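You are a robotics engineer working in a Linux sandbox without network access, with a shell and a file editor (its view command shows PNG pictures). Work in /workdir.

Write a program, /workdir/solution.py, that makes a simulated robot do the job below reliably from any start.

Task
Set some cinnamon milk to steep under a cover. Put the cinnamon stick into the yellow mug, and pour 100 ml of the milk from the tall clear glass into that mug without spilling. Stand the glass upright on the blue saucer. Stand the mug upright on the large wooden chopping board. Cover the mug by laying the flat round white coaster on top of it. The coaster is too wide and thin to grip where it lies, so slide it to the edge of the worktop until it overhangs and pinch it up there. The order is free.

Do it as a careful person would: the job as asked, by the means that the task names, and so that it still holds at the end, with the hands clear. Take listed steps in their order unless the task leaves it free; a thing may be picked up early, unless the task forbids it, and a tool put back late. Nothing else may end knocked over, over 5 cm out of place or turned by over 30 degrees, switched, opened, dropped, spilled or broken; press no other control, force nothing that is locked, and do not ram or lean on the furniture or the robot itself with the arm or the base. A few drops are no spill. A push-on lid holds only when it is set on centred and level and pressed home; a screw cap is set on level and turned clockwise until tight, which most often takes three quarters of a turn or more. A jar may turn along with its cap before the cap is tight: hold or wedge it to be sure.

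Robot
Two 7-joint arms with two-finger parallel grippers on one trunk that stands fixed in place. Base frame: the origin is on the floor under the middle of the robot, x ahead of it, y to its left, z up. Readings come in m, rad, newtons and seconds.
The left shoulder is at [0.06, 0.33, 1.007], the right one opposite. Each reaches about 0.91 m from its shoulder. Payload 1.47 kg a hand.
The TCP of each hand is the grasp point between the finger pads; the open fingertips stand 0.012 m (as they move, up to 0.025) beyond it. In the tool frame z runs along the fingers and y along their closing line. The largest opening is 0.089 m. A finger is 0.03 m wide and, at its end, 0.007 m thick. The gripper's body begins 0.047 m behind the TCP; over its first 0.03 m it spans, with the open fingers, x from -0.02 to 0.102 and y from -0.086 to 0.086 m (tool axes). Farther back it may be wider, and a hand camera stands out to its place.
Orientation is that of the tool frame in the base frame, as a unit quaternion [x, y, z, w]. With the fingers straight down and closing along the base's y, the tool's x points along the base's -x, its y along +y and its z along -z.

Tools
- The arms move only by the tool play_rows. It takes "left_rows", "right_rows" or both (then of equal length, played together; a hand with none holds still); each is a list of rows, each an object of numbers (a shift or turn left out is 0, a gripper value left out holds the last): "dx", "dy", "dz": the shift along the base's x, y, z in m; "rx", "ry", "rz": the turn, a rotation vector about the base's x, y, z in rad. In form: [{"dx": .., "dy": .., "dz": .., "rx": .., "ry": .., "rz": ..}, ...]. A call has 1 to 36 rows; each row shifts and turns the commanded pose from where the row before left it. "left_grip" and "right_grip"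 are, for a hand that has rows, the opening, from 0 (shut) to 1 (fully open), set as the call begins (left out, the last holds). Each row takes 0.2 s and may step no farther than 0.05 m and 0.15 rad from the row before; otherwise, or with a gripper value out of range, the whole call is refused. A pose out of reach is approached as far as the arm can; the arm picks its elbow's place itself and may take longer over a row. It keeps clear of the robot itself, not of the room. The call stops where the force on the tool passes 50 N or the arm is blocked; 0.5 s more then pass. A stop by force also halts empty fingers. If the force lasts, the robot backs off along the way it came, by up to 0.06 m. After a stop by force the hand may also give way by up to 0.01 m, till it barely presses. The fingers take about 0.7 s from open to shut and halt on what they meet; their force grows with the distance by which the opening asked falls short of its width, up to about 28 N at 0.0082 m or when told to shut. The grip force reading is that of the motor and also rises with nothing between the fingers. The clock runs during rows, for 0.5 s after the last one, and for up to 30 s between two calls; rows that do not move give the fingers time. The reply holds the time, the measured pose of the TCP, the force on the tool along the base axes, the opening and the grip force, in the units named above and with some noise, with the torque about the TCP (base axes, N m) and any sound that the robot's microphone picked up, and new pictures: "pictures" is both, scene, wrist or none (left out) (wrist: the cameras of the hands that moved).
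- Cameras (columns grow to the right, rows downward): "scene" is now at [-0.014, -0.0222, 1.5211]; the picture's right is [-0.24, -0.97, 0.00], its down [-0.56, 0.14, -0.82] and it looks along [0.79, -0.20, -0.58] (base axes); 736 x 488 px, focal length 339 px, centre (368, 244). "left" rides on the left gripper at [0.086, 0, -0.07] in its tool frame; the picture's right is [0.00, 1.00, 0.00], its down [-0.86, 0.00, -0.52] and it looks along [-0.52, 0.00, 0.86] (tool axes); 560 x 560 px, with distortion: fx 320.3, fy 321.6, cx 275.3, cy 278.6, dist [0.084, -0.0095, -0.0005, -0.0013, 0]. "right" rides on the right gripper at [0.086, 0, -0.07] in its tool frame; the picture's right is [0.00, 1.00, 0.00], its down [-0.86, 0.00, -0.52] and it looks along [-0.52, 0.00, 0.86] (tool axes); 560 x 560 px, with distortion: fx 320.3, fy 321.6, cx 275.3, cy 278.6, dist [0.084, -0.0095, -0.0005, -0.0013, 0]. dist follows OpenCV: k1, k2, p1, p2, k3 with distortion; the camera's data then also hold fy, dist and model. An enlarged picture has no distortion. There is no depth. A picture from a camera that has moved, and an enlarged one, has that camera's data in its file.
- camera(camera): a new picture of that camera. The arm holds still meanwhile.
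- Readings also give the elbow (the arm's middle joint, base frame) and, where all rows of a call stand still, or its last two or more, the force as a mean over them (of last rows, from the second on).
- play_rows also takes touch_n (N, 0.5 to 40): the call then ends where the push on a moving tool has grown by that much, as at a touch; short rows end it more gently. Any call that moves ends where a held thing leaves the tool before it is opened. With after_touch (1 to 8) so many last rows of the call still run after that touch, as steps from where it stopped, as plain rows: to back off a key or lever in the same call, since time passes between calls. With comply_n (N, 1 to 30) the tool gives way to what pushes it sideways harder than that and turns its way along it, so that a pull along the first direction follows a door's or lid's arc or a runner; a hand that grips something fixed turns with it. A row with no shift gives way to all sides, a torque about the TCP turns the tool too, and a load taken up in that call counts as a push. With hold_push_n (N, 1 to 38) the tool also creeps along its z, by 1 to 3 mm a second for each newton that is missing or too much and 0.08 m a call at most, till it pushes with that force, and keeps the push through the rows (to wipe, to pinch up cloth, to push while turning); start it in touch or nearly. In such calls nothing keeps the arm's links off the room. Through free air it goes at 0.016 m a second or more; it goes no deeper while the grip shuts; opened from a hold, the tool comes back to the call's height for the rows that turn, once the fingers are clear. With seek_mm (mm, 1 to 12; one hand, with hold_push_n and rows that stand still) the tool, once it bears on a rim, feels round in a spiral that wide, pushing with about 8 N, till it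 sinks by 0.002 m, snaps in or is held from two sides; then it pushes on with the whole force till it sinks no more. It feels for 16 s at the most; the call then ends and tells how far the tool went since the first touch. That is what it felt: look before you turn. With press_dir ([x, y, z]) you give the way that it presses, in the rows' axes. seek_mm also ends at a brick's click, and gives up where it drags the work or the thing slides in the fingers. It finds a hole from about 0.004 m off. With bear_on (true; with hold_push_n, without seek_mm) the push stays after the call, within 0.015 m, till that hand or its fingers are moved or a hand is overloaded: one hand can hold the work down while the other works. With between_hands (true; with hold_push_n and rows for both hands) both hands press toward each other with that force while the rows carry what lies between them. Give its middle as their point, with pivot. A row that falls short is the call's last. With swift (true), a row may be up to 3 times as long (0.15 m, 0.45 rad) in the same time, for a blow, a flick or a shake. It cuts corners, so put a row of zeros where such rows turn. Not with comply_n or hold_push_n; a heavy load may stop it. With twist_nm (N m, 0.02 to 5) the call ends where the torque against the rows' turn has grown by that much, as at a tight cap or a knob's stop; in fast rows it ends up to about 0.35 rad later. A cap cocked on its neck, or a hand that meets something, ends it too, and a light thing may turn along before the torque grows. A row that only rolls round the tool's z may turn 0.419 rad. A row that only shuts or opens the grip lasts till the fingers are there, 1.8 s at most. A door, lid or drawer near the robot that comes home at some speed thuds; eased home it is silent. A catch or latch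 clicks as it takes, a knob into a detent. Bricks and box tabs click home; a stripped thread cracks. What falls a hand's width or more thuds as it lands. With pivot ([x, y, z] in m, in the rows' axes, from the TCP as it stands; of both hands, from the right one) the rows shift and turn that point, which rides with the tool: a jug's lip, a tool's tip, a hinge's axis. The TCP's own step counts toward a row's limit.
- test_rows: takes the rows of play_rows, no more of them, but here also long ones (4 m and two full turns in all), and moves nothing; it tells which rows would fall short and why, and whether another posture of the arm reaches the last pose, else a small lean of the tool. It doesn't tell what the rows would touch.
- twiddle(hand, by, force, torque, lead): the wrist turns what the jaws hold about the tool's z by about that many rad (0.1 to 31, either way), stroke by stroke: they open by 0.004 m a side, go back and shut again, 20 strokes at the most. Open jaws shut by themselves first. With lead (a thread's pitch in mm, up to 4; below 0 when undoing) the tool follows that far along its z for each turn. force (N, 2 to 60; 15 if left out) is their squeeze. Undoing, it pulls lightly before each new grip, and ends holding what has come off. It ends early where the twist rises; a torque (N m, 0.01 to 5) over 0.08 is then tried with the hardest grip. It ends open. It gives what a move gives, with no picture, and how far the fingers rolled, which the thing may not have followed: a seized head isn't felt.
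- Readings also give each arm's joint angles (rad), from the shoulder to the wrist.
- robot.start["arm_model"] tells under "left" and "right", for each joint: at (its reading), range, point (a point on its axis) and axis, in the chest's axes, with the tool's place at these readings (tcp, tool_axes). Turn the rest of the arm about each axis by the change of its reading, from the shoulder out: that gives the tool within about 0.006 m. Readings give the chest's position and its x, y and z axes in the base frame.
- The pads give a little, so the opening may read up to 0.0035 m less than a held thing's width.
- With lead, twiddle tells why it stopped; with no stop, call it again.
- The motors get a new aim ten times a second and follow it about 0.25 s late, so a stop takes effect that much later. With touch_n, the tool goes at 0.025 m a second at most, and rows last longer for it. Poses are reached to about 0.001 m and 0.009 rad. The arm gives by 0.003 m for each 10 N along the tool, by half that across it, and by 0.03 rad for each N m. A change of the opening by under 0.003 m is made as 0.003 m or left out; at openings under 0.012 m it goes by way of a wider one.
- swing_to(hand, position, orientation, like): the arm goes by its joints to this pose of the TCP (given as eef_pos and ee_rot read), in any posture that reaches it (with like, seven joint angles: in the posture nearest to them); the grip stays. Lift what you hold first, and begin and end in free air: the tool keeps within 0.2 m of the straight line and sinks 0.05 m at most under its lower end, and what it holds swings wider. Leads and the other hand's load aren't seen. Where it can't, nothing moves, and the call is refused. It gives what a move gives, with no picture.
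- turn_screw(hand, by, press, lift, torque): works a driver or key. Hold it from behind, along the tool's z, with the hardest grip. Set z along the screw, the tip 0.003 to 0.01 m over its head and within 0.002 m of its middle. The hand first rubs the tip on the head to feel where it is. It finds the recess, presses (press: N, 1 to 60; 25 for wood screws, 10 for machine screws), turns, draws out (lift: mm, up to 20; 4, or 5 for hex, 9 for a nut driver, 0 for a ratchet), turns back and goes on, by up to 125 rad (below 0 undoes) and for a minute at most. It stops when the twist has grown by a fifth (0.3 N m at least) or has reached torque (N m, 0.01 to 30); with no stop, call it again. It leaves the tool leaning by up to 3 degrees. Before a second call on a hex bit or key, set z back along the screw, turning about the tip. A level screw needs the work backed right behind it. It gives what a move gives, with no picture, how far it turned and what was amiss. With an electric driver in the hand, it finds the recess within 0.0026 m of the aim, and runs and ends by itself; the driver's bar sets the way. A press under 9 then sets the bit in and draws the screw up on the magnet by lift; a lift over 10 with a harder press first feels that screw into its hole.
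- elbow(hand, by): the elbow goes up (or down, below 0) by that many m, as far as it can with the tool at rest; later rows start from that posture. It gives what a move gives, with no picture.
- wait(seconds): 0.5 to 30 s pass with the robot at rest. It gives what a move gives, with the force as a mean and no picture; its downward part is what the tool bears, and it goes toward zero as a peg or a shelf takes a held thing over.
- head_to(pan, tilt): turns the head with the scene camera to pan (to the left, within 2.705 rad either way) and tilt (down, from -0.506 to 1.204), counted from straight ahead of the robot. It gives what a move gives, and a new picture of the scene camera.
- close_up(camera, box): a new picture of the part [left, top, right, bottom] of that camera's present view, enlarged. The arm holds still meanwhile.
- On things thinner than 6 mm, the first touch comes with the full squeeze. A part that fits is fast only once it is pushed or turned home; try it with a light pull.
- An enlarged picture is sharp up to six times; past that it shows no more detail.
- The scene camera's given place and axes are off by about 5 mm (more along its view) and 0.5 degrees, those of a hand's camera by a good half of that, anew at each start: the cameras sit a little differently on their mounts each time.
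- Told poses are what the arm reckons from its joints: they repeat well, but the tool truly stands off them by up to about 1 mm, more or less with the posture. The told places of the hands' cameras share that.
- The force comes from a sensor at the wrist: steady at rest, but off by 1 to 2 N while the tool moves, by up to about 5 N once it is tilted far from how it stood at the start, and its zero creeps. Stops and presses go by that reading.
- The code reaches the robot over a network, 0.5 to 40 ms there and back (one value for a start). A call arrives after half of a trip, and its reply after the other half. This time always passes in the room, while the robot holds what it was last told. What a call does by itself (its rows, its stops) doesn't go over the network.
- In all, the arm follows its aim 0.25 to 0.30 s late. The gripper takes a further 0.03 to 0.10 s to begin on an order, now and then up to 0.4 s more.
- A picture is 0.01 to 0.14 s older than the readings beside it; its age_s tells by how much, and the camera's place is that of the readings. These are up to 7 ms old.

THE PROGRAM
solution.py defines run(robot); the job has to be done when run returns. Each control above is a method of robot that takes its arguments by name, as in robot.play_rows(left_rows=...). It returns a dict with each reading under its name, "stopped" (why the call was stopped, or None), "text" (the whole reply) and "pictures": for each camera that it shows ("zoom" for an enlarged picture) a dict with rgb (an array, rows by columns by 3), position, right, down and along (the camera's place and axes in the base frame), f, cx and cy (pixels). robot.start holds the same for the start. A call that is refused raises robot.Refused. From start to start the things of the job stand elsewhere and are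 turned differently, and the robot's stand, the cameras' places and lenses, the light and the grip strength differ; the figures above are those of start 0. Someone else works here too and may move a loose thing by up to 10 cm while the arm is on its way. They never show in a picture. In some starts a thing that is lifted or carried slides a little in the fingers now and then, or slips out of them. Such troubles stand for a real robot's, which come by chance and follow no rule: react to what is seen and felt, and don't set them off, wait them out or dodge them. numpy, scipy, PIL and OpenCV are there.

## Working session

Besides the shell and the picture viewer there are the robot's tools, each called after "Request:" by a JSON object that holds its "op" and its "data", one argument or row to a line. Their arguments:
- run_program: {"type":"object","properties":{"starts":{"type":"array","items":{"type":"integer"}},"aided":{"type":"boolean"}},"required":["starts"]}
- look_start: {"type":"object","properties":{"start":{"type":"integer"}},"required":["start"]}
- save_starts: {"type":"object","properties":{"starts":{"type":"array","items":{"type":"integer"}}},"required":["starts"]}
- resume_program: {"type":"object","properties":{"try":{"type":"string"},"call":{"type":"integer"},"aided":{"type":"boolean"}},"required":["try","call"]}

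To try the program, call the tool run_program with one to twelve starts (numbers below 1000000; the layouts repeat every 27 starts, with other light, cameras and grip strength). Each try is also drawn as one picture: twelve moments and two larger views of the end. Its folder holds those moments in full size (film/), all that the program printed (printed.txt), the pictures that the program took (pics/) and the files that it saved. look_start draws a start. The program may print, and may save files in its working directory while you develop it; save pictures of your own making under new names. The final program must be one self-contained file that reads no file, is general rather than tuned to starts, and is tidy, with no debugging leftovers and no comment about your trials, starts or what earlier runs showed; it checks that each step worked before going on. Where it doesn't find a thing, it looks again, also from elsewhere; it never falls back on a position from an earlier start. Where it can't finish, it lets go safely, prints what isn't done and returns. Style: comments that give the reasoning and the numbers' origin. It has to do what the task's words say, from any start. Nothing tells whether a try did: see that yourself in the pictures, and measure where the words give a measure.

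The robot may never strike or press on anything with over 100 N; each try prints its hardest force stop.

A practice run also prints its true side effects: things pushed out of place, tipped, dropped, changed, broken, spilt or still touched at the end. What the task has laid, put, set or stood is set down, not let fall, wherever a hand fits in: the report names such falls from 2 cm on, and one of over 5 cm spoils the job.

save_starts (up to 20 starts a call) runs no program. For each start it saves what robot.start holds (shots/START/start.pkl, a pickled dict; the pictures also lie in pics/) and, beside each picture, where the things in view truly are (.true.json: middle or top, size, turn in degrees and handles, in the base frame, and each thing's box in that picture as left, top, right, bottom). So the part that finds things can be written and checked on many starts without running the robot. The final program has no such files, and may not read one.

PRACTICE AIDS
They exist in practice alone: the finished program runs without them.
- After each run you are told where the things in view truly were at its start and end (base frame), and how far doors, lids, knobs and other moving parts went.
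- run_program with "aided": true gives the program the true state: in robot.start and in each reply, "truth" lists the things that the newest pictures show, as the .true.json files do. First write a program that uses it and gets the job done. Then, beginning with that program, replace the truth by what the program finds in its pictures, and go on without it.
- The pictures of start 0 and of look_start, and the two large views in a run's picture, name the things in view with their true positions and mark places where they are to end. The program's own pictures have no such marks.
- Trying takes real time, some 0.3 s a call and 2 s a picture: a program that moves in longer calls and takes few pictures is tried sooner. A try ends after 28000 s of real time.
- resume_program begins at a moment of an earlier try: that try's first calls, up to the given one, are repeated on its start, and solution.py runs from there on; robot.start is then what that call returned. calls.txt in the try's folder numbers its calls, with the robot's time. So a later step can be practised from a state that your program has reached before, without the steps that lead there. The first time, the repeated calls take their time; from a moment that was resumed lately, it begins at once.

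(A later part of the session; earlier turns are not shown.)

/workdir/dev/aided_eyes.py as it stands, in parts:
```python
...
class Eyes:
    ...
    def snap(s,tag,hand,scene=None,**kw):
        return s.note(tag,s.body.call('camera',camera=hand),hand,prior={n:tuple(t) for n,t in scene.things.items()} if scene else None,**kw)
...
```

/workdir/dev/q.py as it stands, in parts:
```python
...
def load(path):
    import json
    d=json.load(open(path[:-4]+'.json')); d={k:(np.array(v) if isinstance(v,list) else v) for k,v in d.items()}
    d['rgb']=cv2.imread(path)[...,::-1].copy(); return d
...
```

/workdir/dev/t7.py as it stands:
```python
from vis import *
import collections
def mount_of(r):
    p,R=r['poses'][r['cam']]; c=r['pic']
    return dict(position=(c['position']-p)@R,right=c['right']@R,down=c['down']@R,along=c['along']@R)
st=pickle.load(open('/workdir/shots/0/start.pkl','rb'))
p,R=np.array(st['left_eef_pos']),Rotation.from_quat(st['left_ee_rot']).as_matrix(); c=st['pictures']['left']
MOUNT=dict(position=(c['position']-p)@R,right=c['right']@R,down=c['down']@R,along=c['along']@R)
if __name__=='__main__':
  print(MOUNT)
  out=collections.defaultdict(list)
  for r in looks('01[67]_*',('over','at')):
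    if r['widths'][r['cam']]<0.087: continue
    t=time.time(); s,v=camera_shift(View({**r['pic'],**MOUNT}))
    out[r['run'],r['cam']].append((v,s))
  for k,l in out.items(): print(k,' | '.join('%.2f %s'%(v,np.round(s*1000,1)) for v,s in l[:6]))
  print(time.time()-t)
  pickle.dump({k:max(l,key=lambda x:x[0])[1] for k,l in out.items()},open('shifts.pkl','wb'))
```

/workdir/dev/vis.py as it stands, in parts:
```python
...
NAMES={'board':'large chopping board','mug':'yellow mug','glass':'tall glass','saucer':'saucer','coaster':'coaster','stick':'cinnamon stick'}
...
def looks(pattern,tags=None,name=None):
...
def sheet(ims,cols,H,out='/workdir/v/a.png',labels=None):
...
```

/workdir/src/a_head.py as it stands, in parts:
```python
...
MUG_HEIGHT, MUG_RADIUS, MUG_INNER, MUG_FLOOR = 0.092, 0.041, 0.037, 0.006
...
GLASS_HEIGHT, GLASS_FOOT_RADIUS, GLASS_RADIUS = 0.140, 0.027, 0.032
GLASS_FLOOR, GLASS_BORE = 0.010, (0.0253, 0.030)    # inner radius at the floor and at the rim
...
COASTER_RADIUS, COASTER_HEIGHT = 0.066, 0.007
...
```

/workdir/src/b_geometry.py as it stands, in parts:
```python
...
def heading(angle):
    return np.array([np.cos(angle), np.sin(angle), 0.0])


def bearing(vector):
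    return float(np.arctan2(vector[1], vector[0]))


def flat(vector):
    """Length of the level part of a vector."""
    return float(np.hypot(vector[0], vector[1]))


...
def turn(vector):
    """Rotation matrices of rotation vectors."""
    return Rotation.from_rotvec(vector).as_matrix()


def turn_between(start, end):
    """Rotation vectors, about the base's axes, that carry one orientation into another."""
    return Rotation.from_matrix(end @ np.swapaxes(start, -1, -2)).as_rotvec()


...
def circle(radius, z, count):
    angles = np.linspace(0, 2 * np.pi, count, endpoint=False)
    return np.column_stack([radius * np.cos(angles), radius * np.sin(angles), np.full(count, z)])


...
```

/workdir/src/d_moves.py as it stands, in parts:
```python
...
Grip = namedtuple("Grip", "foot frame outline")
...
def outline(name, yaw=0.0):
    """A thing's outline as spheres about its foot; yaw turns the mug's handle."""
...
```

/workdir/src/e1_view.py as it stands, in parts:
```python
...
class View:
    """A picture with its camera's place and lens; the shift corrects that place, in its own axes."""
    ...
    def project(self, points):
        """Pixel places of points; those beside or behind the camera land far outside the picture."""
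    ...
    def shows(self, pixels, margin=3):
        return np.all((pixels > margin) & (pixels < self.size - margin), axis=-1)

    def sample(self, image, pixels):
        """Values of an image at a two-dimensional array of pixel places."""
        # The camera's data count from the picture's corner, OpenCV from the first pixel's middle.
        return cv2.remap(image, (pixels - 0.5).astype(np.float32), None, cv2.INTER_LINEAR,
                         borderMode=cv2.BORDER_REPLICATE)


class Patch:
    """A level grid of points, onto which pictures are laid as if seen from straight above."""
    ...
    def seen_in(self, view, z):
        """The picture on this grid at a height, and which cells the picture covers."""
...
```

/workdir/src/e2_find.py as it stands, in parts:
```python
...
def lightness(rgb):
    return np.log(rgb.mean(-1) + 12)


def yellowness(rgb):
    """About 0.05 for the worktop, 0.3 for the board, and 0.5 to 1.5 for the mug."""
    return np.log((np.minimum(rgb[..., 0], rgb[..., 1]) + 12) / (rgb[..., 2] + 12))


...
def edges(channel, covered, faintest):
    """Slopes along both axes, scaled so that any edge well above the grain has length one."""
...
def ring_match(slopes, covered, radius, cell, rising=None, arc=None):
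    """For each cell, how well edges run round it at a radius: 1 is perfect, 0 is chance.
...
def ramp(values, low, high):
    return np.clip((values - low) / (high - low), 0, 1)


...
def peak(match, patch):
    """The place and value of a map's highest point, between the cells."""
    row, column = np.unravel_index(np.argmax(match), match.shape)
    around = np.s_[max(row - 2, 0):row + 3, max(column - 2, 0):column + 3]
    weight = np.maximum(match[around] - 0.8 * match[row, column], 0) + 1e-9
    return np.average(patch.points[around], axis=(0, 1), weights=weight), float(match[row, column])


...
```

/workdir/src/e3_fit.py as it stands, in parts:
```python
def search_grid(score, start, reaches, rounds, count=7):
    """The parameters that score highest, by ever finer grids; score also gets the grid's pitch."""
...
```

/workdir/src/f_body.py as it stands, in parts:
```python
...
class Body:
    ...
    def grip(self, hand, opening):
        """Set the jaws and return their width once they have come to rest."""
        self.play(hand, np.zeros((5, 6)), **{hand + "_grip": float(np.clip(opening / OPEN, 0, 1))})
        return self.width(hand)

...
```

```bash
cd /workdir/dev && export OMP_NUM_THREADS=1 && cat > t8.py <<'E'
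from vis import *
import collections
SH=pickle.load(open('shifts.pkl','rb'))
res=collections.defaultdict(list)
def rings(n,v,pa,z):
    if n=='mug':
        rgb,c=pa.seen_in(v,z+MUG_HEIGHT); e=edges(yellowness(rgb),c,0.1)
        return {R:ring_match(e,c,R,pa.cell,rising=True) for R in np.arange(0.032,0.040,0.0005)}
    if n=='glass':
        rgb,c=pa.seen_in(v,z+GLASS_HEIGHT); e=edges(lightness(rgb),c,0.1)
        return {R:ring_match(e,c,R,pa.cell) for R in np.arange(0.027,0.035,0.0005)}
    if n=='coaster':
        rgb,c=pa.seen_in(v,z+COASTER_HEIGHT-0.002); e=edges(lightness(rgb),c,0.02)
        return {R:ring_match(e,c,R,pa.cell) for R in np.arange(0.061,0.070,0.0005)}
for r in looks('01[67]_*',('over','at','below')):
    n=r['name']
    if n not in ('mug','glass','coaster') or n not in r['T'] or (r['run'],r['cam']) not in SH: continue
    T=r['T'][n]; v=View(r['pic'],SH[r['run'],r['cam']])
    if not v.shows(v.project(T.foot+circle(0.04,0.03,6))).all(): continue
    pa=Patch(T.foot,0,(0.085,0.085),0.0005); M=rings(n,v,pa,T.foot[2])
    d=np.linalg.norm((pa.points-T.foot)[...,:2],axis=-1)
    R=max(M,key=lambda R:(M[R]*(d<0.015)).max()); q,s=peak(M[R]*(d<0.015),pa); e=q-T.foot; a=bearing(T.foot-v.position)
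    el=np.degrees(np.arctan2(v.position[2]-T.foot[2]-{'mug':.092,'glass':.14}.get(n,0),flat(T.foot-v.position)))
    res[n,r['tag']].append('%s%s e%2.0f %.2f R%.1f f%4.1f l%4.1f'%(r['id'][2:],r['cam'][0],el,s,R*1000,1000*e@heading(a),1000*e@heading(a+np.pi/2)))
for k in sorted(res):
    print(k)
    for i in range(0,len(res[k]),4): print('   ',' | '.join(res[k][i:i+4]))
E
python t8.py
```

```text
('coaster', 'at')
    6_7:29l e68 0.32 R65.5 f 0.6 l-0.8 | 6_7:30l e82 0.52 R66.0 f 1.3 l-0.5 | 7_1:33l e68 0.52 R66.5 f 1.0 l-0.2 | 7_1:34l e83 0.65 R66.0 f 1.2 l-1.2
    7_23:45r e68 0.52 R66.0 f 1.9 l-0.3 | 7_23:46r e84 0.57 R66.0 f 1.8 l-0.6 | 7_23:48r e28 0.41 R68.0 f 8.1 l 1.2 | 7_23:52r e33 0.78 R67.5 f 7.5 l-0.8
    7_3:45l e68 0.13 R65.5 f 0.3 l-0.1 | 7_3:46l e78 0.44 R66.0 f 1.0 l 0.6 | 7_5:33l e69 0.19 R66.0 f 1.1 l-0.8 | 7_5:36l e28 0.29 R69.5 f12.5 l-0.8
    7_5:40l e33 0.34 R68.5 f11.1 l-0.1 | 7_6:43r e68 0.36 R65.5 f 1.4 l 1.8 | 7_6:44r e86 0.55 R66.0 f 2.6 l 3.3 | 7_6:46r e27 0.37 R67.5 f 9.5 l-0.1
    7_6:50r e32 0.57 R67.5 f 8.4 l 1.2 | 7_9:33l e68 0.46 R66.0 f-0.3 l-1.2 | 7_9:34l e83 0.66 R66.0 f-0.2 l-1.7
('coaster', 'over')
    7_23:44r e84 0.45 R66.0 f 2.5 l 0.2
('glass', 'at')
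    6_3:15l e31 0.54 R30.0 f-1.4 l-0.4 | 6_7:15l e30 0.49 R29.5 f-2.0 l 0.0 | 6_7:27l e59 0.41 R31.0 f 1.6 l 0.0 | 7_0:12r e30 0.57 R30.0 f-1.4 l 1.5
    7_0:27r e30 0.60 R30.0 f-0.7 l 1.4 | 7_1:12l e32 0.60 R30.5 f-0.6 l 0.1 | 7_1:27l e32 0.58 R30.0 f-0.7 l 0.2 | 7_23:24r e30 0.56 R30.0 f-1.9 l 0.7
    7_23:39r e30 0.54 R30.0 f-2.0 l 0.4 | 7_3:12l e31 0.54 R30.0 f-1.4 l-0.7 | 7_3:20l e41 0.55 R30.0 f-0.4 l-0.4 | 7_3:24l e31 0.54 R30.0 f-1.0 l-0.5
    7_3:39l e34 0.54 R30.0 f-0.2 l-0.5 | 7_5:12l e30 0.52 R30.5 f 1.0 l 0.3 | 7_5:27l e30 0.52 R30.0 f-1.0 l-0.6 | 7_6:22r e32 0.51 R29.5 f-3.2 l-1.5
    7_6:37r e31 0.51 R29.5 f-2.7 l-1.3 | 7_9:12l e32 0.56 R30.0 f-2.2 l 0.8 | 7_9:27l e31 0.49 R30.0 f-1.8 l 0.9
('glass', 'over')
    6_3:14l e60 0.51 R30.5 f 1.1 l-0.3 | 6_7:14l e59 0.42 R30.5 f 0.7 l-0.3 | 7_0:11r e51 0.44 R30.5 f-0.4 l 1.9 | 7_1:11l e60 0.71 R30.5 f 0.1 l 0.0
    7_23:23r e60 0.57 R30.5 f 0.6 l 0.4 | 7_3:11l e60 0.51 R30.5 f 1.5 l-0.5 | 7_3:23l e60 0.52 R30.5 f 1.0 l 0.1 | 7_5:11l e60 0.50 R30.5 f 1.5 l 0.4
    7_6:21r e56 0.39 R30.0 f-1.0 l-1.9 | 7_9:11l e60 0.52 R30.5 f 1.4 l 0.6
('mug', 'at')
    6_3:5l e32 0.48 R35.5 f-0.4 l 0.1 | 6_3:9l e58 0.52 R36.0 f 0.7 l 1.4 | 6_7:5l e31 0.62 R35.5 f-1.4 l-0.1 | 6_7:9l e59 0.61 R36.0 f-0.1 l-0.1
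    7_0:5r e39 0.54 R35.0 f-0.7 l 1.2 | 7_0:10r e39 0.70 R35.0 f-1.9 l 1.2 | 7_0:31r e45 0.72 R35.5 f-1.1 l-0.4 | 7_1:5l e40 0.68 R35.5 f-1.7 l-0.5
    7_1:10l e40 0.74 R35.5 f-1.1 l 0.2 | 7_23:5r e40 0.65 R35.0 f-1.9 l 1.8 | 7_23:13r e49 0.63 R35.5 f-0.6 l 1.6 | 7_23:17r e40 0.73 R35.0 f-2.3 l 0.2
    7_23:22r e42 0.77 R35.5 f-2.0 l-0.7 | 7_3:5l e41 0.48 R35.5 f-0.8 l 0.2 | 7_3:10l e40 0.50 R35.5 f-0.4 l 0.5 | 7_5:5l e32 0.65 R36.0 f 1.1 l 0.8
    7_5:10l e32 0.67 R36.0 f 1.8 l 0.9 | 7_6:5r e41 0.64 R35.0 f-1.3 l-0.7 | 7_6:11r e53 0.63 R35.5 f-0.1 l-0.9 | 7_6:15r e32 0.62 R35.0 f-1.9 l-0.9
    7_6:20r e32 0.68 R35.0 f-1.7 l-0.3 | 7_9:5l e41 0.62 R35.5 f-0.9 l 2.1 | 7_9:10l e41 0.63 R35.5 f-0.1 l 1.7 | 7_9:31l e32 0.64 R35.0 f-0.1 l 0.1
('mug', 'below')
    6_3:17l e41 0.59 R35.0 f-0.7 l-1.7 | 6_7:17l e39 0.47 R33.5 f-2.2 l 2.6 | 7_0:16r e41 0.41 R32.0 f-1.2 l 5.0 | 7_0:30r e55 0.69 R35.5 f-0.5 l-0.4
    7_1:16l e41 0.63 R34.0 f-1.8 l-3.0 | 7_23:28r e38 0.58 R34.0 f-3.3 l 1.7 | 7_23:51r e 9 0.30 R35.5 f 6.6 l-3.2 | 7_3:28l e40 0.44 R34.5 f-1.4 l 0.5
    7_5:16l e41 0.47 R35.5 f-2.4 l 1.0 | 7_5:39l e 9 0.21 R33.0 f14.4 l 1.5 | 7_6:26r e41 0.53 R33.5 f-2.3 l 2.4 | 7_6:49r e 8 0.25 R33.0 f 2.7 l-0.4
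    7_9:16l e40 0.50 R34.5 f-1.7 l 1.8
('mug', 'over')
    6_3:4l e60 0.44 R35.5 f 1.1 l 1.0 | 6_7:4l e61 0.53 R35.5 f 0.1 l-0.8 | 7_0:4r e61 0.66 R35.5 f 1.0 l 1.9 | 7_1:4l e64 0.78 R35.5 f-0.9 l-1.3
    7_23:4r e64 0.59 R35.5 f-0.8 l 1.8 | 7_23:16r e64 0.63 R35.5 f-2.1 l 0.5 | 7_3:4l e60 0.43 R35.5 f 0.6 l 0.4 | 7_5:4l e60 0.61 R36.0 f 0.5 l 1.0
    7_6:4r e64 0.52 R35.0 f-0.8 l 0.8 | 7_6:14r e61 0.54 R35.5 f 0.7 l-0.8 | 7_9:4l e64 0.56 R35.5 f 1.7 l 2.0
```

```bash
cd /workdir/dev && export OMP_NUM_THREADS=1 && cat > t9.py <<'E'
from vis import *
from t7 import MOUNT
SH=pickle.load(open('shifts.pkl','rb'))
ims=[];lab=[]
for run in ('017_start0','017_start3','017_start6','017_start9'):
  R=[r for r in looks(run,('held',),'glass') ]
  R=[r for r in R if (r['poses'][r['cam']][1]@r['grip'][1])[2,2]>0.99]
  print(run,[r['id'] for r in R])
  k=[i for i in range(len(R)-1) if int(R[i+1]['id'].split(':')[1])-int(R[i]['id'].split(':')[1])>5][-1]
  for r in (R[0],R[k],R[k+1]):
    v=View({**r['pic'],**MOUNT},SH[r['run'],r['cam']]); g=Grip(*r['grip']); K=2
    im=cv2.resize(v.rgb,None,fx=K,fy=K,interpolation=cv2.INTER_CUBIC)
    for u in v.project(circle(0.0305,GLASS_HEIGHT,24)@g.frame.T+g.foot): cv2.circle(im,(int(u[0]*K),int(u[1]*K)),3,(255,0,0),-1)
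    ims.append(im[100*K:520*K,40*K:520*K]); lab.append(r['id'])
sheet(ims,4,430,labels=lab)
E
python t9.py
```

```text
017_start0 ['017_0:13', '017_0:14', '017_0:15', '017_0:23', '017_0:24', '017_0:25']
017_start3 ['017_3:13', '017_3:14', '017_3:15', '017_3:16', '017_3:17', '017_3:18', '017_3:19', '017_3:25', '017_3:26', '017_3:27', '017_3:35', '017_3:36', '017_3:37']
017_start6 ['017_6:23', '017_6:24', '017_6:25', '017_6:33', '017_6:34', '017_6:35']
017_start9 ['017_9:13', '017_9:14', '017_9:15', '017_9:23', '017_9:24', '017_9:25']
```

View /workdir/v/a.png

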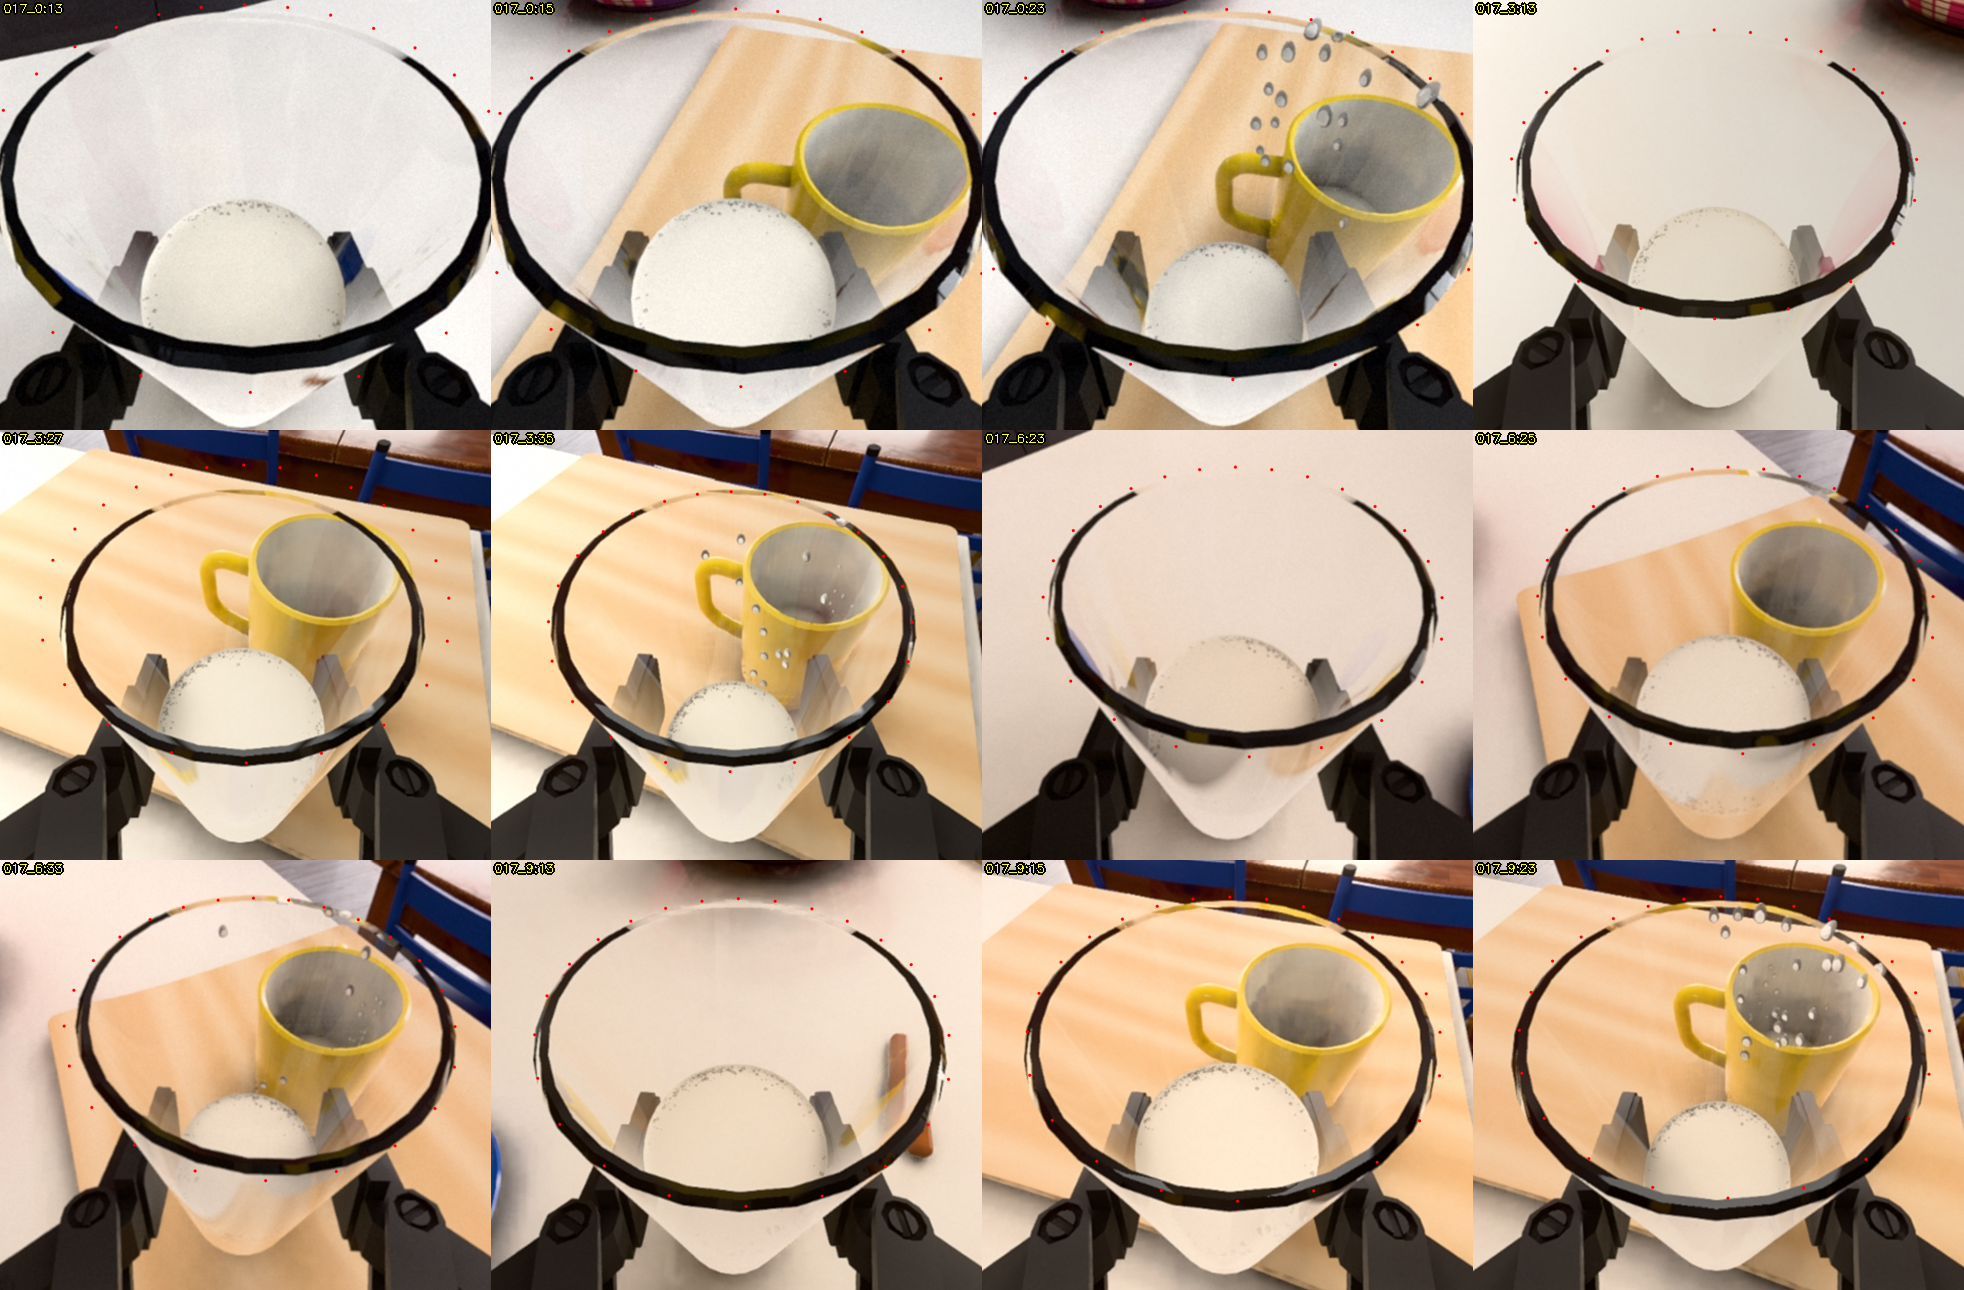

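```bash
cd /workdir && export OMP_NUM_THREADS=1 && cat >> src/e3_fit.py <<'E'
RIMS = {"mug": (0.0373, MUG_HEIGHT), "glass": (0.0295, GLASS_HEIGHT)}


def seat_in_fingers(view, name, grip):
    """A held vessel's grip as its rim shows it, and how well that fits, up to 1.

    The view is in the tool's frame. Between flat pads a thing can only shift along them and turn
    about their closing line.
    """
    radius, height = RIMS[name]
    # The mug's rim is a yellow line; the glass's mirrors the dark gripper. Neither is 25 px wide.
    channel = np.maximum(yellowness(view.rgb), 0) if name == "mug" else -lightness(view.rgb)
    line = cv2.morphologyEx(cv2.GaussianBlur(channel, (0, 0), 1.0), cv2.MORPH_TOPHAT, np.ones((25, 25)))
    line = ramp(line, 0.05, 0.3 if name == "mug" else 0.8)
    centre = (grip.foot + grip.frame[:, 2] * height) * (1, 0, 1)
    ring = circle(radius, 0.0, 60) @ grip.frame.T

    def score(trials, pitch):
        rings = ring @ np.swapaxes(turn(np.outer(trials[:, 2], (0, 1, 0))), 1, 2)
        pixels = view.project(rings + centre + np.insert(trials[:, :2], 1, 0.0, axis=1)[:, None])
        blur = max(3.0, 0.4 * pitch * view.focal[0] / 0.09)
        return (view.sample(cv2.GaussianBlur(line, (0, 0), blur), pixels) * view.shows(pixels)).mean(1)

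    (x, z, tilt), value = max((search_grid(score, (0, 0, 0), (reach, reach, 10 * reach), 5, 11)
                               for reach in (0.006, 0.045)), key=lambda result: result[1])
    frame = turn((0, tilt, 0)) @ grip.frame
    return grip._replace(foot=centre + (x, 0, z) - frame[:, 2] * height, frame=frame), value


def bore(z):
    return np.interp(z, (GLASS_FLOOR, GLASS_HEIGHT), GLASS_BORE)


def milk_level(view, grip, up):
    """The milk's height in the held, upright glass, and how well the far edge of it shows.

    The view and the upward direction are in the tool's frame.
    """
    slopes = edges(np.log(view.rgb[..., 2] + 12), np.ones(view.rgb.shape[:2], bool), 0.02)
    levels, around = np.arange(GLASS_FLOOR, GLASS_HEIGHT - 0.025, 0.0002)[:, None], np.linspace(-1.2, 1.2, 60)
    lean = up @ grip.frame
    z = levels - bore(levels) * (lean[0] * np.cos(around) + lean[1] * np.sin(around)) / lean[2]
    pixels = view.project(np.stack([bore(z) * np.cos(around), bore(z) * np.sin(around), z], -1)
                          @ grip.frame.T + grip.foot)
    way = np.gradient(pixels, axis=1)
    way /= np.linalg.norm(way, axis=-1, keepdims=True)
    down, right = np.moveaxis(view.sample(slopes, pixels), -1, 0)
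    match = ((down * way[..., 0] - right * way[..., 1]) ** 2
             - (right * way[..., 0] + down * way[..., 1]) ** 2).mean(1)
    weight = np.maximum(match - 0.7 * match.max(), 0) * (np.abs(levels[:, 0] - levels[np.argmax(match)]) < 0.004)
    return float(np.average(levels[:, 0], weights=weight + 1e-12)), float(match.max())


E
cat > dev/t10.py <<'E'
from vis import *
from t7 import MOUNT
SH=pickle.load(open('shifts.pkl','rb'))
name=sys.argv[1]
if len(sys.argv)>2: RIMS[name]=(float(sys.argv[2]),RIMS[name][1])
last=None
for r in looks('01[67]_*',('held',),name):
    p,R=r['poses'][r['cam']]; g=Grip(*r['grip']); v=View({**r['pic'],**MOUNT},SH[r['run'],r['cam']])
    t=[t for t in r['truth'] if t['name']==NAMES[name]][0]
    t0=time.time(); g2,val=seat_in_fingers(v,name,g); t0=time.time()-t0
    A=R@g2.frame; c=p+R@g2.foot+A[:,2]*RIMS[name][1]/2
    tc=np.array(t['centre'])-(0.0175*heading(np.radians(t['yaw'])) if name=='mug' else 0)
    e=(c-tc)@A*1000; tilt=np.degrees(np.arccos(A[2,2])); dt=np.degrees(turn_between(g.frame,g2.frame)[1])
    if r['run']!=last: print('\n'+r['run'],end=': '); last=r['run']
    s='%s %.2f e%.0f,%.0f t%.1f/%d'%(r['id'].split(':')[1],val,e[0],e[2],tilt if tilt>10 else np.degrees(-A[2,0]),t['tilt'])
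    if name=='glass' and tilt<10: l,q=milk_level(v,g2,R[2]); s+=' L%.1f(%.2f)'%(l*1000,q)
    print(s,end=' | ')
print(t0)
E
cd dev; python t10.py mug; python t10.py glass
```

```text
016_start3: 6 0.70 e1,-1 t-2.7/0 | 7 0.70 e0,-1 t-2.8/0 | 
016_start7: 6 0.91 e-0,-1 t-0.3/0 | 7 0.93 e-0,1 t0.6/1 | 
017_start0: 6 0.83 e1,-1 t-1.0/0 | 7 0.83 e1,-1 t-1.1/0 | 8 0.88 e0,-1 t2.2/0 | 
017_start1: 6 0.92 e1,-1 t-1.1/0 | 7 0.91 e1,-0 t-1.1/0 | 8 0.94 e-0,-0 t1.0/0 | 
017_start23: 6 0.92 e1,-1 t-1.9/0 | 7 0.92 e2,-2 t-2.0/0 | 8 0.88 e5,-3 t-4.7/2 | 9 0.92 e0,-0 t2.0/2 | 10 0.91 e-1,0 t2.6/1 | 11 0.91 e-0,0 t1.9/1 | 12 0.92 e-1,1 t2.8/2 | 18 0.91 e-1,0 t2.3/0 | 19 0.90 e-1,1 t2.7/0 | 20 0.97 e-0,1 t1.8/2 | 
017_start3: 6 0.86 e1,-1 t-2.1/0 | 7 0.84 e0,-0 t-1.7/0 | 8 0.81 e1,-1 t-2.0/0 | 
017_start5: 6 0.89 e-1,2 t-0.6/0 | 7 0.89 e-1,2 t-0.4/0 | 8 0.90 e1,1 t-1.4/0 | 
017_start6: 6 0.92 e1,-2 t-2.0/0 | 7 0.93 e2,-2 t-2.1/0 | 8 0.76 e-4,1 t8.1/1 | 9 0.76 e-6,2 t9.4/1 | 10 0.76 e-5,2 t9.7/1 | 16 0.86 e2,-2 t-1.7/0 | 17 0.87 e3,-2 t-1.9/0 | 18 0.83 e0,-1 t-0.6/0 | 
017_start9: 6 0.85 e2,-2 t-2.6/0 | 7 0.88 e1,-2 t-3.1/0 | 8 0.83 e2,-2 t-3.6/0 | 0.11195898056030273

016_start3: 16 0.65 e5,-1 t-3.2/0 L71.6(0.69) | 18 0.45 e-0,2 t24.4/25 | 19 0.52 e-2,3 t51.4/50 | 
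016_start7: 16 0.68 e-1,-0 t2.2/0 L83.9(0.51) | 18 0.78 e5,-1 t-4.4/0 L76.7(0.74) | 19 0.58 e2,-1 t38.9/40 | 20 0.60 e1,-0 t65.3/66 | 21 0.77 e6,-1 t-4.2/0 L74.2(0.76) | 22 0.57 e2,-1 t38.7/40 | 23 0.60 e2,-1 t72.4/73 | 24 0.78 e6,-1 t-4.2/0 L42.9(0.68) | 25 0.73 e5,-1 t-3.9/0 L43.8(0.77) | 
017_start0: 13 0.65 e1,-1 t0.2/0 L82.4(0.66) | 14 0.75 e-2,-1 t2.8/0 L84.8(0.61) | 15 0.68 e2,-1 t-1.1/0 L81.9(0.84) | 17 0.65 e0,-1 t30.1/30 | 18 0.60 e1,-1 t44.7/45 | 19 0.60 e1,-0 t54.9/55 | 20 0.61 e2,-0 t59.7/60 | 21 0.56 e1,-1 t73.6/74 | 22 0.54 e1,-0 t55.1/55 | 23 0.66 e2,-1 t-0.6/0 L54.5(0.79) | 24 0.66 e2,-1 t-0.6/0 L54.6(0.79) | 25 0.63 e-3,-1 t2.9/0 L60.4(0.46) | 
017_start1: 13 0.67 e-1,1 t0.2/0 L86.8(0.52) | 14 0.67 e-0,0 t0.1/0 L86.6(0.53) | 15 0.72 e0,1 t-0.5/0 L85.8(0.73) | 17 0.67 e0,0 t28.9/30 | 18 0.63 e1,1 t43.4/45 | 19 0.63 e1,-0 t53.9/55 | 20 0.58 e2,1 t58.3/60 | 21 0.63 e2,0 t73.0/74 | 22 0.61 e1,1 t53.8/55 | 23 0.70 e-0,1 t-0.6/0 L49.9(0.82) | 24 0.70 e-0,1 t-0.7/0 L49.9(0.82) | 25 0.66 e-0,0 t-0.6/1 L50.5(0.55) | 
017_start23: 25 0.65 e2,-0 t-0.5/0 L77.0(0.78) | 26 0.65 e2,-0 t-0.6/0 L77.5(0.75) | 27 0.79 e4,-1 t-3.3/0 L73.6(0.71) | 29 0.62 e0,-0 t29.9/30 | 30 0.63 e3,-0 t42.9/45 | 31 0.63 e2,-0 t53.7/55 | 32 0.63 e2,-1 t58.6/60 | 33 0.63 e2,-1 t72.6/74 | 34 0.62 e-1,-0 t55.6/55 | 35 0.79 e5,-1 t-3.8/0 L41.2(0.62) | 36 0.79 e5,-1 t-3.8/0 L41.3(0.63) | 37 0.65 e0,-0 t-0.6/1 L50.4(0.78) | 
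017_start3: 13 0.65 e1,-0 t-0.6/0 L75.6(0.66) | 14 0.65 e2,-0 t-0.8/0 L75.2(0.66) | 15 0.68 e2,1 t-1.0/0 L74.2(0.77) | 16 0.68 e2,1 t-1.1/0 L74.0(0.77) | 17 0.69 e1,1 t-0.6/0 L74.8(0.75) | 18 0.69 e1,1 t-0.8/0 L74.6(0.76) | 19 0.68 e1,0 t-1.3/1 L74.8(0.79) | 25 0.65 e1,0 t-0.8/0 L75.5(0.70) | 26 0.65 e2,-0 t-0.7/0 L75.6(0.68) | 27 0.69 e1,0 t-0.4/0 L75.4(0.80) | 29 0.61 e-0,0 t30.2/30 | 30 0.62 e1,1 t44.7/45 | 31 0.61 e1,-0 t54.3/55 | 32 0.62 e1,0 t59.8/61 | 33 0.61 e1,-0 t73.1/74 | 34 0.62 e0,0 t55.0/55 | 35 0.68 e1,0 t-0.1/0 L50.0(0.56) | 36 0.68 e1,0 t-0.2/0 L50.0(0.56) | 37 0.64 e1,0 t0.0/0 L50.0(0.76) | 
017_start5: 13 0.68 e4,1 t-2.8/0 L91.8(0.55) | 14 0.66 e3,2 t-2.1/0 L92.5(0.40) | 15 0.74 e5,0 t-3.4/0 L91.1(0.74) | 17 0.70 e4,0 t28.0/30 | 18 0.64 e2,1 t44.0/45 | 19 0.60 e0,0 t54.3/55 | 20 0.59 e0,0 t59.4/60 | 21 0.58 e1,0 t73.0/74 | 22 0.62 e0,1 t54.9/55 | 23 0.69 e4,1 t-3.5/1 L44.1(0.41) | 24 0.69 e4,1 t-3.5/1 L42.8(0.42) | 25 0.63 e2,0 t-2.4/0 L47.3(0.55) | 
017_start6: 23 0.66 e1,-1 t-0.5/0 L78.0(0.59) | 24 0.66 e1,-1 t-0.2/0 L77.9(0.61) | 25 0.72 e0,-1 t-0.0/0 L78.7(0.84) | 27 0.63 e1,-1 t29.9/30 | 28 0.60 e-0,-1 t44.6/45 | 29 0.57 e0,-1 t54.3/54 | 30 0.52 e-2,-0 t60.3/59 | 31 0.52 e-2,0 t74.0/73 | 32 0.53 e-2,-1 t55.1/54 | 33 0.59 e-1,-0 t-0.8/2 L56.9(0.78) | 34 0.59 e-1,-0 t-0.8/2 L56.9(0.80) | 35 0.56 e-2,-1 t0.0/2 L58.2(0.59) | 
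017_start9: 13 0.66 e1,-1 t-1.0/0 L81.0(0.81) | 14 0.66 e1,-1 t-1.3/0 L80.8(0.81) | 15 0.70 e-2,-1 t0.4/0 L84.3(0.73) | 17 0.62 e-0,-1 t29.7/30 | 18 0.62 e0,-0 t44.2/45 | 19 0.59 e1,-0 t54.0/55 | 20 0.59 e1,-1 t58.6/60 | 21 0.57 e2,-1 t71.6/73 | 22 0.58 e-0,-1 t54.7/55 | 23 0.65 e4,-1 t-5.0/1 L47.5(0.71) | 24 0.65 e4,-1 t-5.0/1 L47.5(0.71) | 25 0.59 e1,-1 t-1.5/1 L55.2(0.88) | 0.12436389923095703
```

```bash
cd /workdir && export OMP_NUM_THREADS=1 && python - <<'E'
s=open('src/e3_fit.py').read()
a=s.index('RIMS = '); b=s.index('def bore(')
s=s[:a]+'''def snap(view, channel, outline, start, step):
    """The parameters that lay an outline on the nearest steps of a channel, and the share that fits.

    The channel rises by "step" or more toward the outline's right, as one walks along it.
    """
    channel, best = cv2.GaussianBlur(channel, (0, 0), 1.0), np.array(start, float)
    for reach in (10, 5, 3):
        pixels = view.project(outline(best))
        way = np.gradient(pixels, axis=-2)
        across = (way[..., ::-1] * (-1, 1) / np.linalg.norm(way, axis=-1, keepdims=True)).reshape(-1, 2)
        pixels, offsets = pixels.reshape(-1, 2), np.linspace(-reach, reach, 8 * reach + 1)
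        probes = pixels[:, None] + offsets[:, None] * across[:, None]
        rises = view.sample(channel, probes + 1.5 * across[:, None]) - view.sample(channel, probes - 1.5 * across[:, None])
        targets = probes[np.arange(len(probes)), rises.argmax(1)]
        weights = ramp(rises.max(1), 0.3 * step, step) * view.shows(targets)

        def misses(trial):
            return ((view.project(outline(trial)).reshape(-1, 2) - targets) * across).sum(1)

        best = least_squares(lambda trial: weights * misses(trial), best, loss="cauchy", x_scale="jac").x
    return best, float(np.mean(weights * (np.abs(misses(best)) < 1.5)))


RIMS = {"mug": (0.0355, MUG_HEIGHT), "glass": (0.0285, GLASS_HEIGHT)}


def seat_in_fingers(view, name, grip):
    """A held vessel's grip as its rim shows it, and how much of the rim fits, up to 1.

    The view is in the tool's frame. Between flat pads a thing can only shift along them and turn
    about their closing line.
    """
    radius, height = RIMS[name]
    centre = (grip.foot + grip.frame[:, 2] * height) * (1, 0, 1)
    ring = circle(1.0, 0.0, 80)[::-1] @ grip.frame.T

    def rim(trials, size=radius):
        return (size * ring @ np.swapaxes(turn(trials[..., 2:] * (0, 1, 0)), -1, -2)
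                + centre + (trials[..., (0, 2, 1)] * (1, 0, 1))[..., None, :])

    # The mug's rim is a yellow line; the glass's mirrors the dark gripper. Neither is 25 px wide.
    if name == "mug":
        channel = np.minimum(view.rgb[..., 0], view.rgb[..., 1]) - view.rgb[..., 2]
    else:
        channel = -view.rgb.mean(-1)
    line = ramp(cv2.morphologyEx(cv2.GaussianBlur(channel, (0, 0), 1.0), cv2.MORPH_TOPHAT, np.ones((25, 25))), 10, 60)

    def score(trials, pitch):
        pixels = view.project(rim(trials, radius + 0.001))
        blur = max(3.0, 0.4 * pitch * view.focal[0] / 0.09)
        return (view.sample(cv2.GaussianBlur(line, (0, 0), blur), pixels) * view.shows(pixels)).mean(1)

    starts = [np.zeros(3)] + [search_grid(score, np.zeros(3), (reach, reach, 10 * reach), 4, 11)[0]
                              for reach in (0.008, 0.045)]
    (x, z, tilt), share = max((snap(view, channel, rim, start, 20) for start in starts), key=lambda fit: fit[1])
    frame = turn((0, tilt, 0)) @ grip.frame
    return grip._replace(foot=centre + (x, 0, z) - frame[:, 2] * height, frame=frame), share


'''+s[b:]
s=s.replace('''view.sample(channel, probes + 1.5 * across[:, None]) - view.sample(channel, probes - 1.5 * across[:, None])''','''view.sample(channel, probes + 1.5 * across[:, None]) - view.sample(channel, probes - 1.5 * across[:, None])''')
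s=s.replace("circle(1.0, 0.0, 80)[::-1]","circle(1.0, 0.0, 80)")
open('src/e3_fit.py','w').write(s)
E
cd dev; python t10.py mug; python t10.py glass
```

```text
016_start3: 6 0.99 e1,-1 t0.1/0 | 7 0.75 e0,-1 t-1.1/0 | 
016_start7: 6 0.74 e1,-1 t-1.2/0 | 7 0.73 e1,-0 t-0.4/1 | 
017_start0: 6 0.66 e2,-2 t-3.1/0 | 7 1.00 e1,-1 t0.5/0 | 8 1.00 e1,-1 t0.5/0 | 
017_start1: 6 1.00 e-0,0 t0.4/0 | 7 1.00 e-0,0 t0.5/0 | 8 1.00 e-1,-0 t0.6/0 | 
017_start23: 6 1.00 e0,-1 t0.3/0 | 7 1.00 e1,-1 t0.4/0 | 8 1.00 e1,-1 t1.1/2 | 9 1.00 e1,-1 t1.1/2 | 10 1.00 e0,-0 t1.6/1 | 11 1.00 e0,-0 t1.4/1 | 12 1.00 e-0,0 t1.9/2 | 18 1.00 e1,-1 t0.3/0 | 19 1.00 e1,-0 t0.5/0 | 20 1.00 e1,0 t2.2/2 | 
017_start3: 6 1.00 e-0,-0 t0.3/0 | 7 1.00 e-0,-0 t0.3/0 | 8 1.00 e1,-1 t-0.0/0 | 
017_start5: 6 0.76 e0,1 t-1.1/0 | 7 0.76 e1,1 t-1.0/0 | 8 0.75 e1,0 t-1.5/0 | 
017_start6: 6 1.00 e0,-1 t0.5/0 | 7 1.00 e0,-1 t0.6/0 | 8 0.80 e-1,-0 t1.6/1 | 9 0.80 e-0,-0 t1.4/1 | 10 0.80 e-0,-0 t1.7/1 | 16 1.00 e0,-1 t0.3/0 | 17 1.00 e1,-1 t0.3/0 | 18 1.00 e0,-1 t0.6/0 | 
017_start9: 6 0.94 e1,-1 t-0.4/0 | 7 0.95 e0,-2 t-0.4/0 | 8 0.98 e1,-2 t-0.8/0 | 0.15899252891540527

016_start3: 16 0.50 e-1,0 t0.8/0 L77.4(0.64) | 18 0.66 e-1,2 t24.5/25 | 19 0.90 e60,-36 t25.3/50 | 
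016_start7: 16 0.64 e3,0 t-1.3/0 L79.6(0.55) | 18 0.59 e3,0 t-2.3/0 L79.3(0.74) | 19 0.51 e2,-0 t38.7/40 | 20 0.50 e3,0 t64.2/66 | 21 0.57 e3,-0 t-1.8/0 L77.4(0.77) | 22 0.48 e3,-0 t38.2/40 | 23 0.59 e3,-0 t71.7/73 | 24 0.57 e3,-0 t-2.0/0 L48.9(0.71) | 25 0.57 e3,-0 t-1.9/0 L49.0(0.87) | 
017_start0: 13 0.73 e0,-1 t0.1/0 L82.5(0.65) | 14 0.69 e2,-1 t-0.7/0 L81.0(0.64) | 15 0.86 e0,-1 t0.1/0 L83.1(0.84) | 17 0.81 e-0,-0 t30.2/30 | 18 0.86 e1,-0 t45.1/45 | 19 0.75 e0,-0 t55.3/55 | 20 0.80 e1,-0 t60.3/60 | 21 0.60 e1,-1 t73.6/74 | 22 0.72 e0,-0 t55.2/55 | 23 0.81 e1,-1 t-0.0/0 L56.2(0.77) | 24 0.80 e1,-1 t-0.0/0 L56.3(0.77) | 25 0.70 e2,-0 t-1.5/0 L49.5(0.49) | 
017_start1: 13 0.74 e-1,1 t0.3/0 L87.0(0.50) | 14 0.74 e-1,1 t0.3/0 L87.0(0.50) | 15 0.86 e-1,1 t0.2/0 L86.5(0.74) | 17 0.87 e-1,1 t30.0/30 | 18 0.73 e-1,1 t45.0/45 | 19 0.66 e-1,0 t55.3/55 | 20 0.57 e-0,1 t59.8/60 | 21 0.67 e0,1 t74.1/74 | 22 0.68 e-0,1 t54.6/55 | 23 0.81 e-1,1 t-0.1/0 L51.1(0.80) | 24 0.82 e-1,1 t-0.1/0 L51.1(0.80) | 25 0.72 e-1,1 t-0.2/1 L52.0(0.54) | 
017_start23: 25 0.71 e0,0 t0.3/0 L78.2(0.76) | 26 0.70 e1,0 t-0.0/0 L78.5(0.73) | 27 0.60 e3,-0 t-2.6/0 L74.9(0.74) | 29 0.83 e0,-0 t30.1/30 | 30 0.72 e-0,0 t45.0/45 | 31 0.70 e0,0 t54.9/55 | 32 0.72 e1,-0 t59.6/60 | 33 0.69 e1,-0 t73.3/74 | 34 0.69 e0,0 t54.5/55 | 35 0.59 e4,-1 t-3.2/0 L43.7(0.65) | 36 0.58 e3,-1 t-3.2/0 L43.9(0.66) | 37 0.70 e-0,-0 t-0.6/1 L50.6(0.78) | 
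017_start3: 13 0.71 e0,-0 t-0.0/0 L76.5(0.65) | 14 0.69 e1,0 t0.1/0 L76.4(0.65) | 15 1.00 e-0,1 t0.2/0 L76.1(0.72) | 16 1.00 e-0,1 t0.2/0 L76.1(0.72) | 17 1.00 e0,2 t0.2/0 L76.1(0.71) | 18 1.00 e-0,2 t0.2/0 L76.0(0.71) | 19 1.00 e-0,1 t-0.5/1 L76.0(0.75) | 25 0.54 e1,0 t-0.6/0 L75.7(0.69) | 26 0.54 e1,0 t-0.5/0 L75.8(0.68) | 27 0.81 e-0,1 t0.4/0 L76.3(0.77) | 29 0.66 e-0,0 t30.2/30 | 30 0.63 e0,1 t44.7/45 | 31 0.56 e3,0 t53.3/55 | 32 0.58 e3,1 t58.6/61 | 33 0.61 e2,0 t72.5/74 | 34 0.55 e3,1 t53.4/55 | 35 0.88 e0,0 t0.1/0 L50.3(0.56) | 36 0.85 e1,0 t0.0/0 L50.2(0.57) | 37 0.64 e-0,1 t0.7/0 L51.4(0.73) | 
017_start5: 13 0.43 e3,1 t-2.0/0 L92.4(0.54) | 14 0.50 e3,2 t-2.3/0 L92.1(0.40) | 15 0.64 e3,1 t-2.2/0 L92.0(0.74) | 17 0.41 e-1,1 t30.6/30 | 18 0.45 e-1,2 t45.2/45 | 19 0.41 e1,1 t53.8/55 | 20 0.50 e1,1 t59.1/60 | 21 0.50 e2,1 t72.5/74 | 22 0.51 e-1,1 t55.7/55 | 23 0.61 e3,1 t-2.6/1 L47.1(0.46) | 24 0.60 e3,1 t-2.7/1 L47.0(0.46) | 25 0.59 e3,1 t-2.3/0 L47.1(0.55) | 
017_start6: 23 0.74 e-0,-0 t0.3/0 L79.0(0.58) | 24 0.74 e-0,-1 t0.6/0 L78.9(0.61) | 25 0.94 e-0,-0 t0.6/0 L79.4(0.83) | 27 0.81 e-0,-1 t30.3/30 | 28 0.43 e-2,0 t45.8/45 | 29 0.49 e-2,0 t55.5/54 | 30 0.47 e-3,1 t60.8/59 | 31 0.46 e-4,1 t74.5/73 | 32 0.41 e-3,0 t55.7/54 | 33 0.55 e3,-1 t-3.2/2 L50.9(0.85) | 34 0.54 e3,-1 t-3.1/2 L51.1(0.86) | 35 0.38 e6,-2 t-5.2/2 L43.4(0.62) | 
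017_start9: 13 0.50 e3,-0 t-2.5/0 L78.8(0.82) | 14 0.57 e3,-1 t-2.6/0 L78.6(0.82) | 15 0.55 e3,-1 t-3.0/0 L79.3(0.84) | 17 0.51 e-1,-0 t30.5/30 | 18 0.45 e3,-0 t42.4/45 | 19 0.48 e3,-0 t52.1/55 | 20 0.54 e4,-1 t57.0/60 | 21 0.61 e4,-1 t70.2/73 | 22 0.51 e-3,0 t56.0/55 | 23 0.55 e4,-1 t-4.8/1 L47.2(0.71) | 24 0.55 e4,-1 t-4.8/1 L47.2(0.70) | 25 0.43 e5,-1 t-4.3/1 L47.0(0.80) | 0.1629941463470459
```

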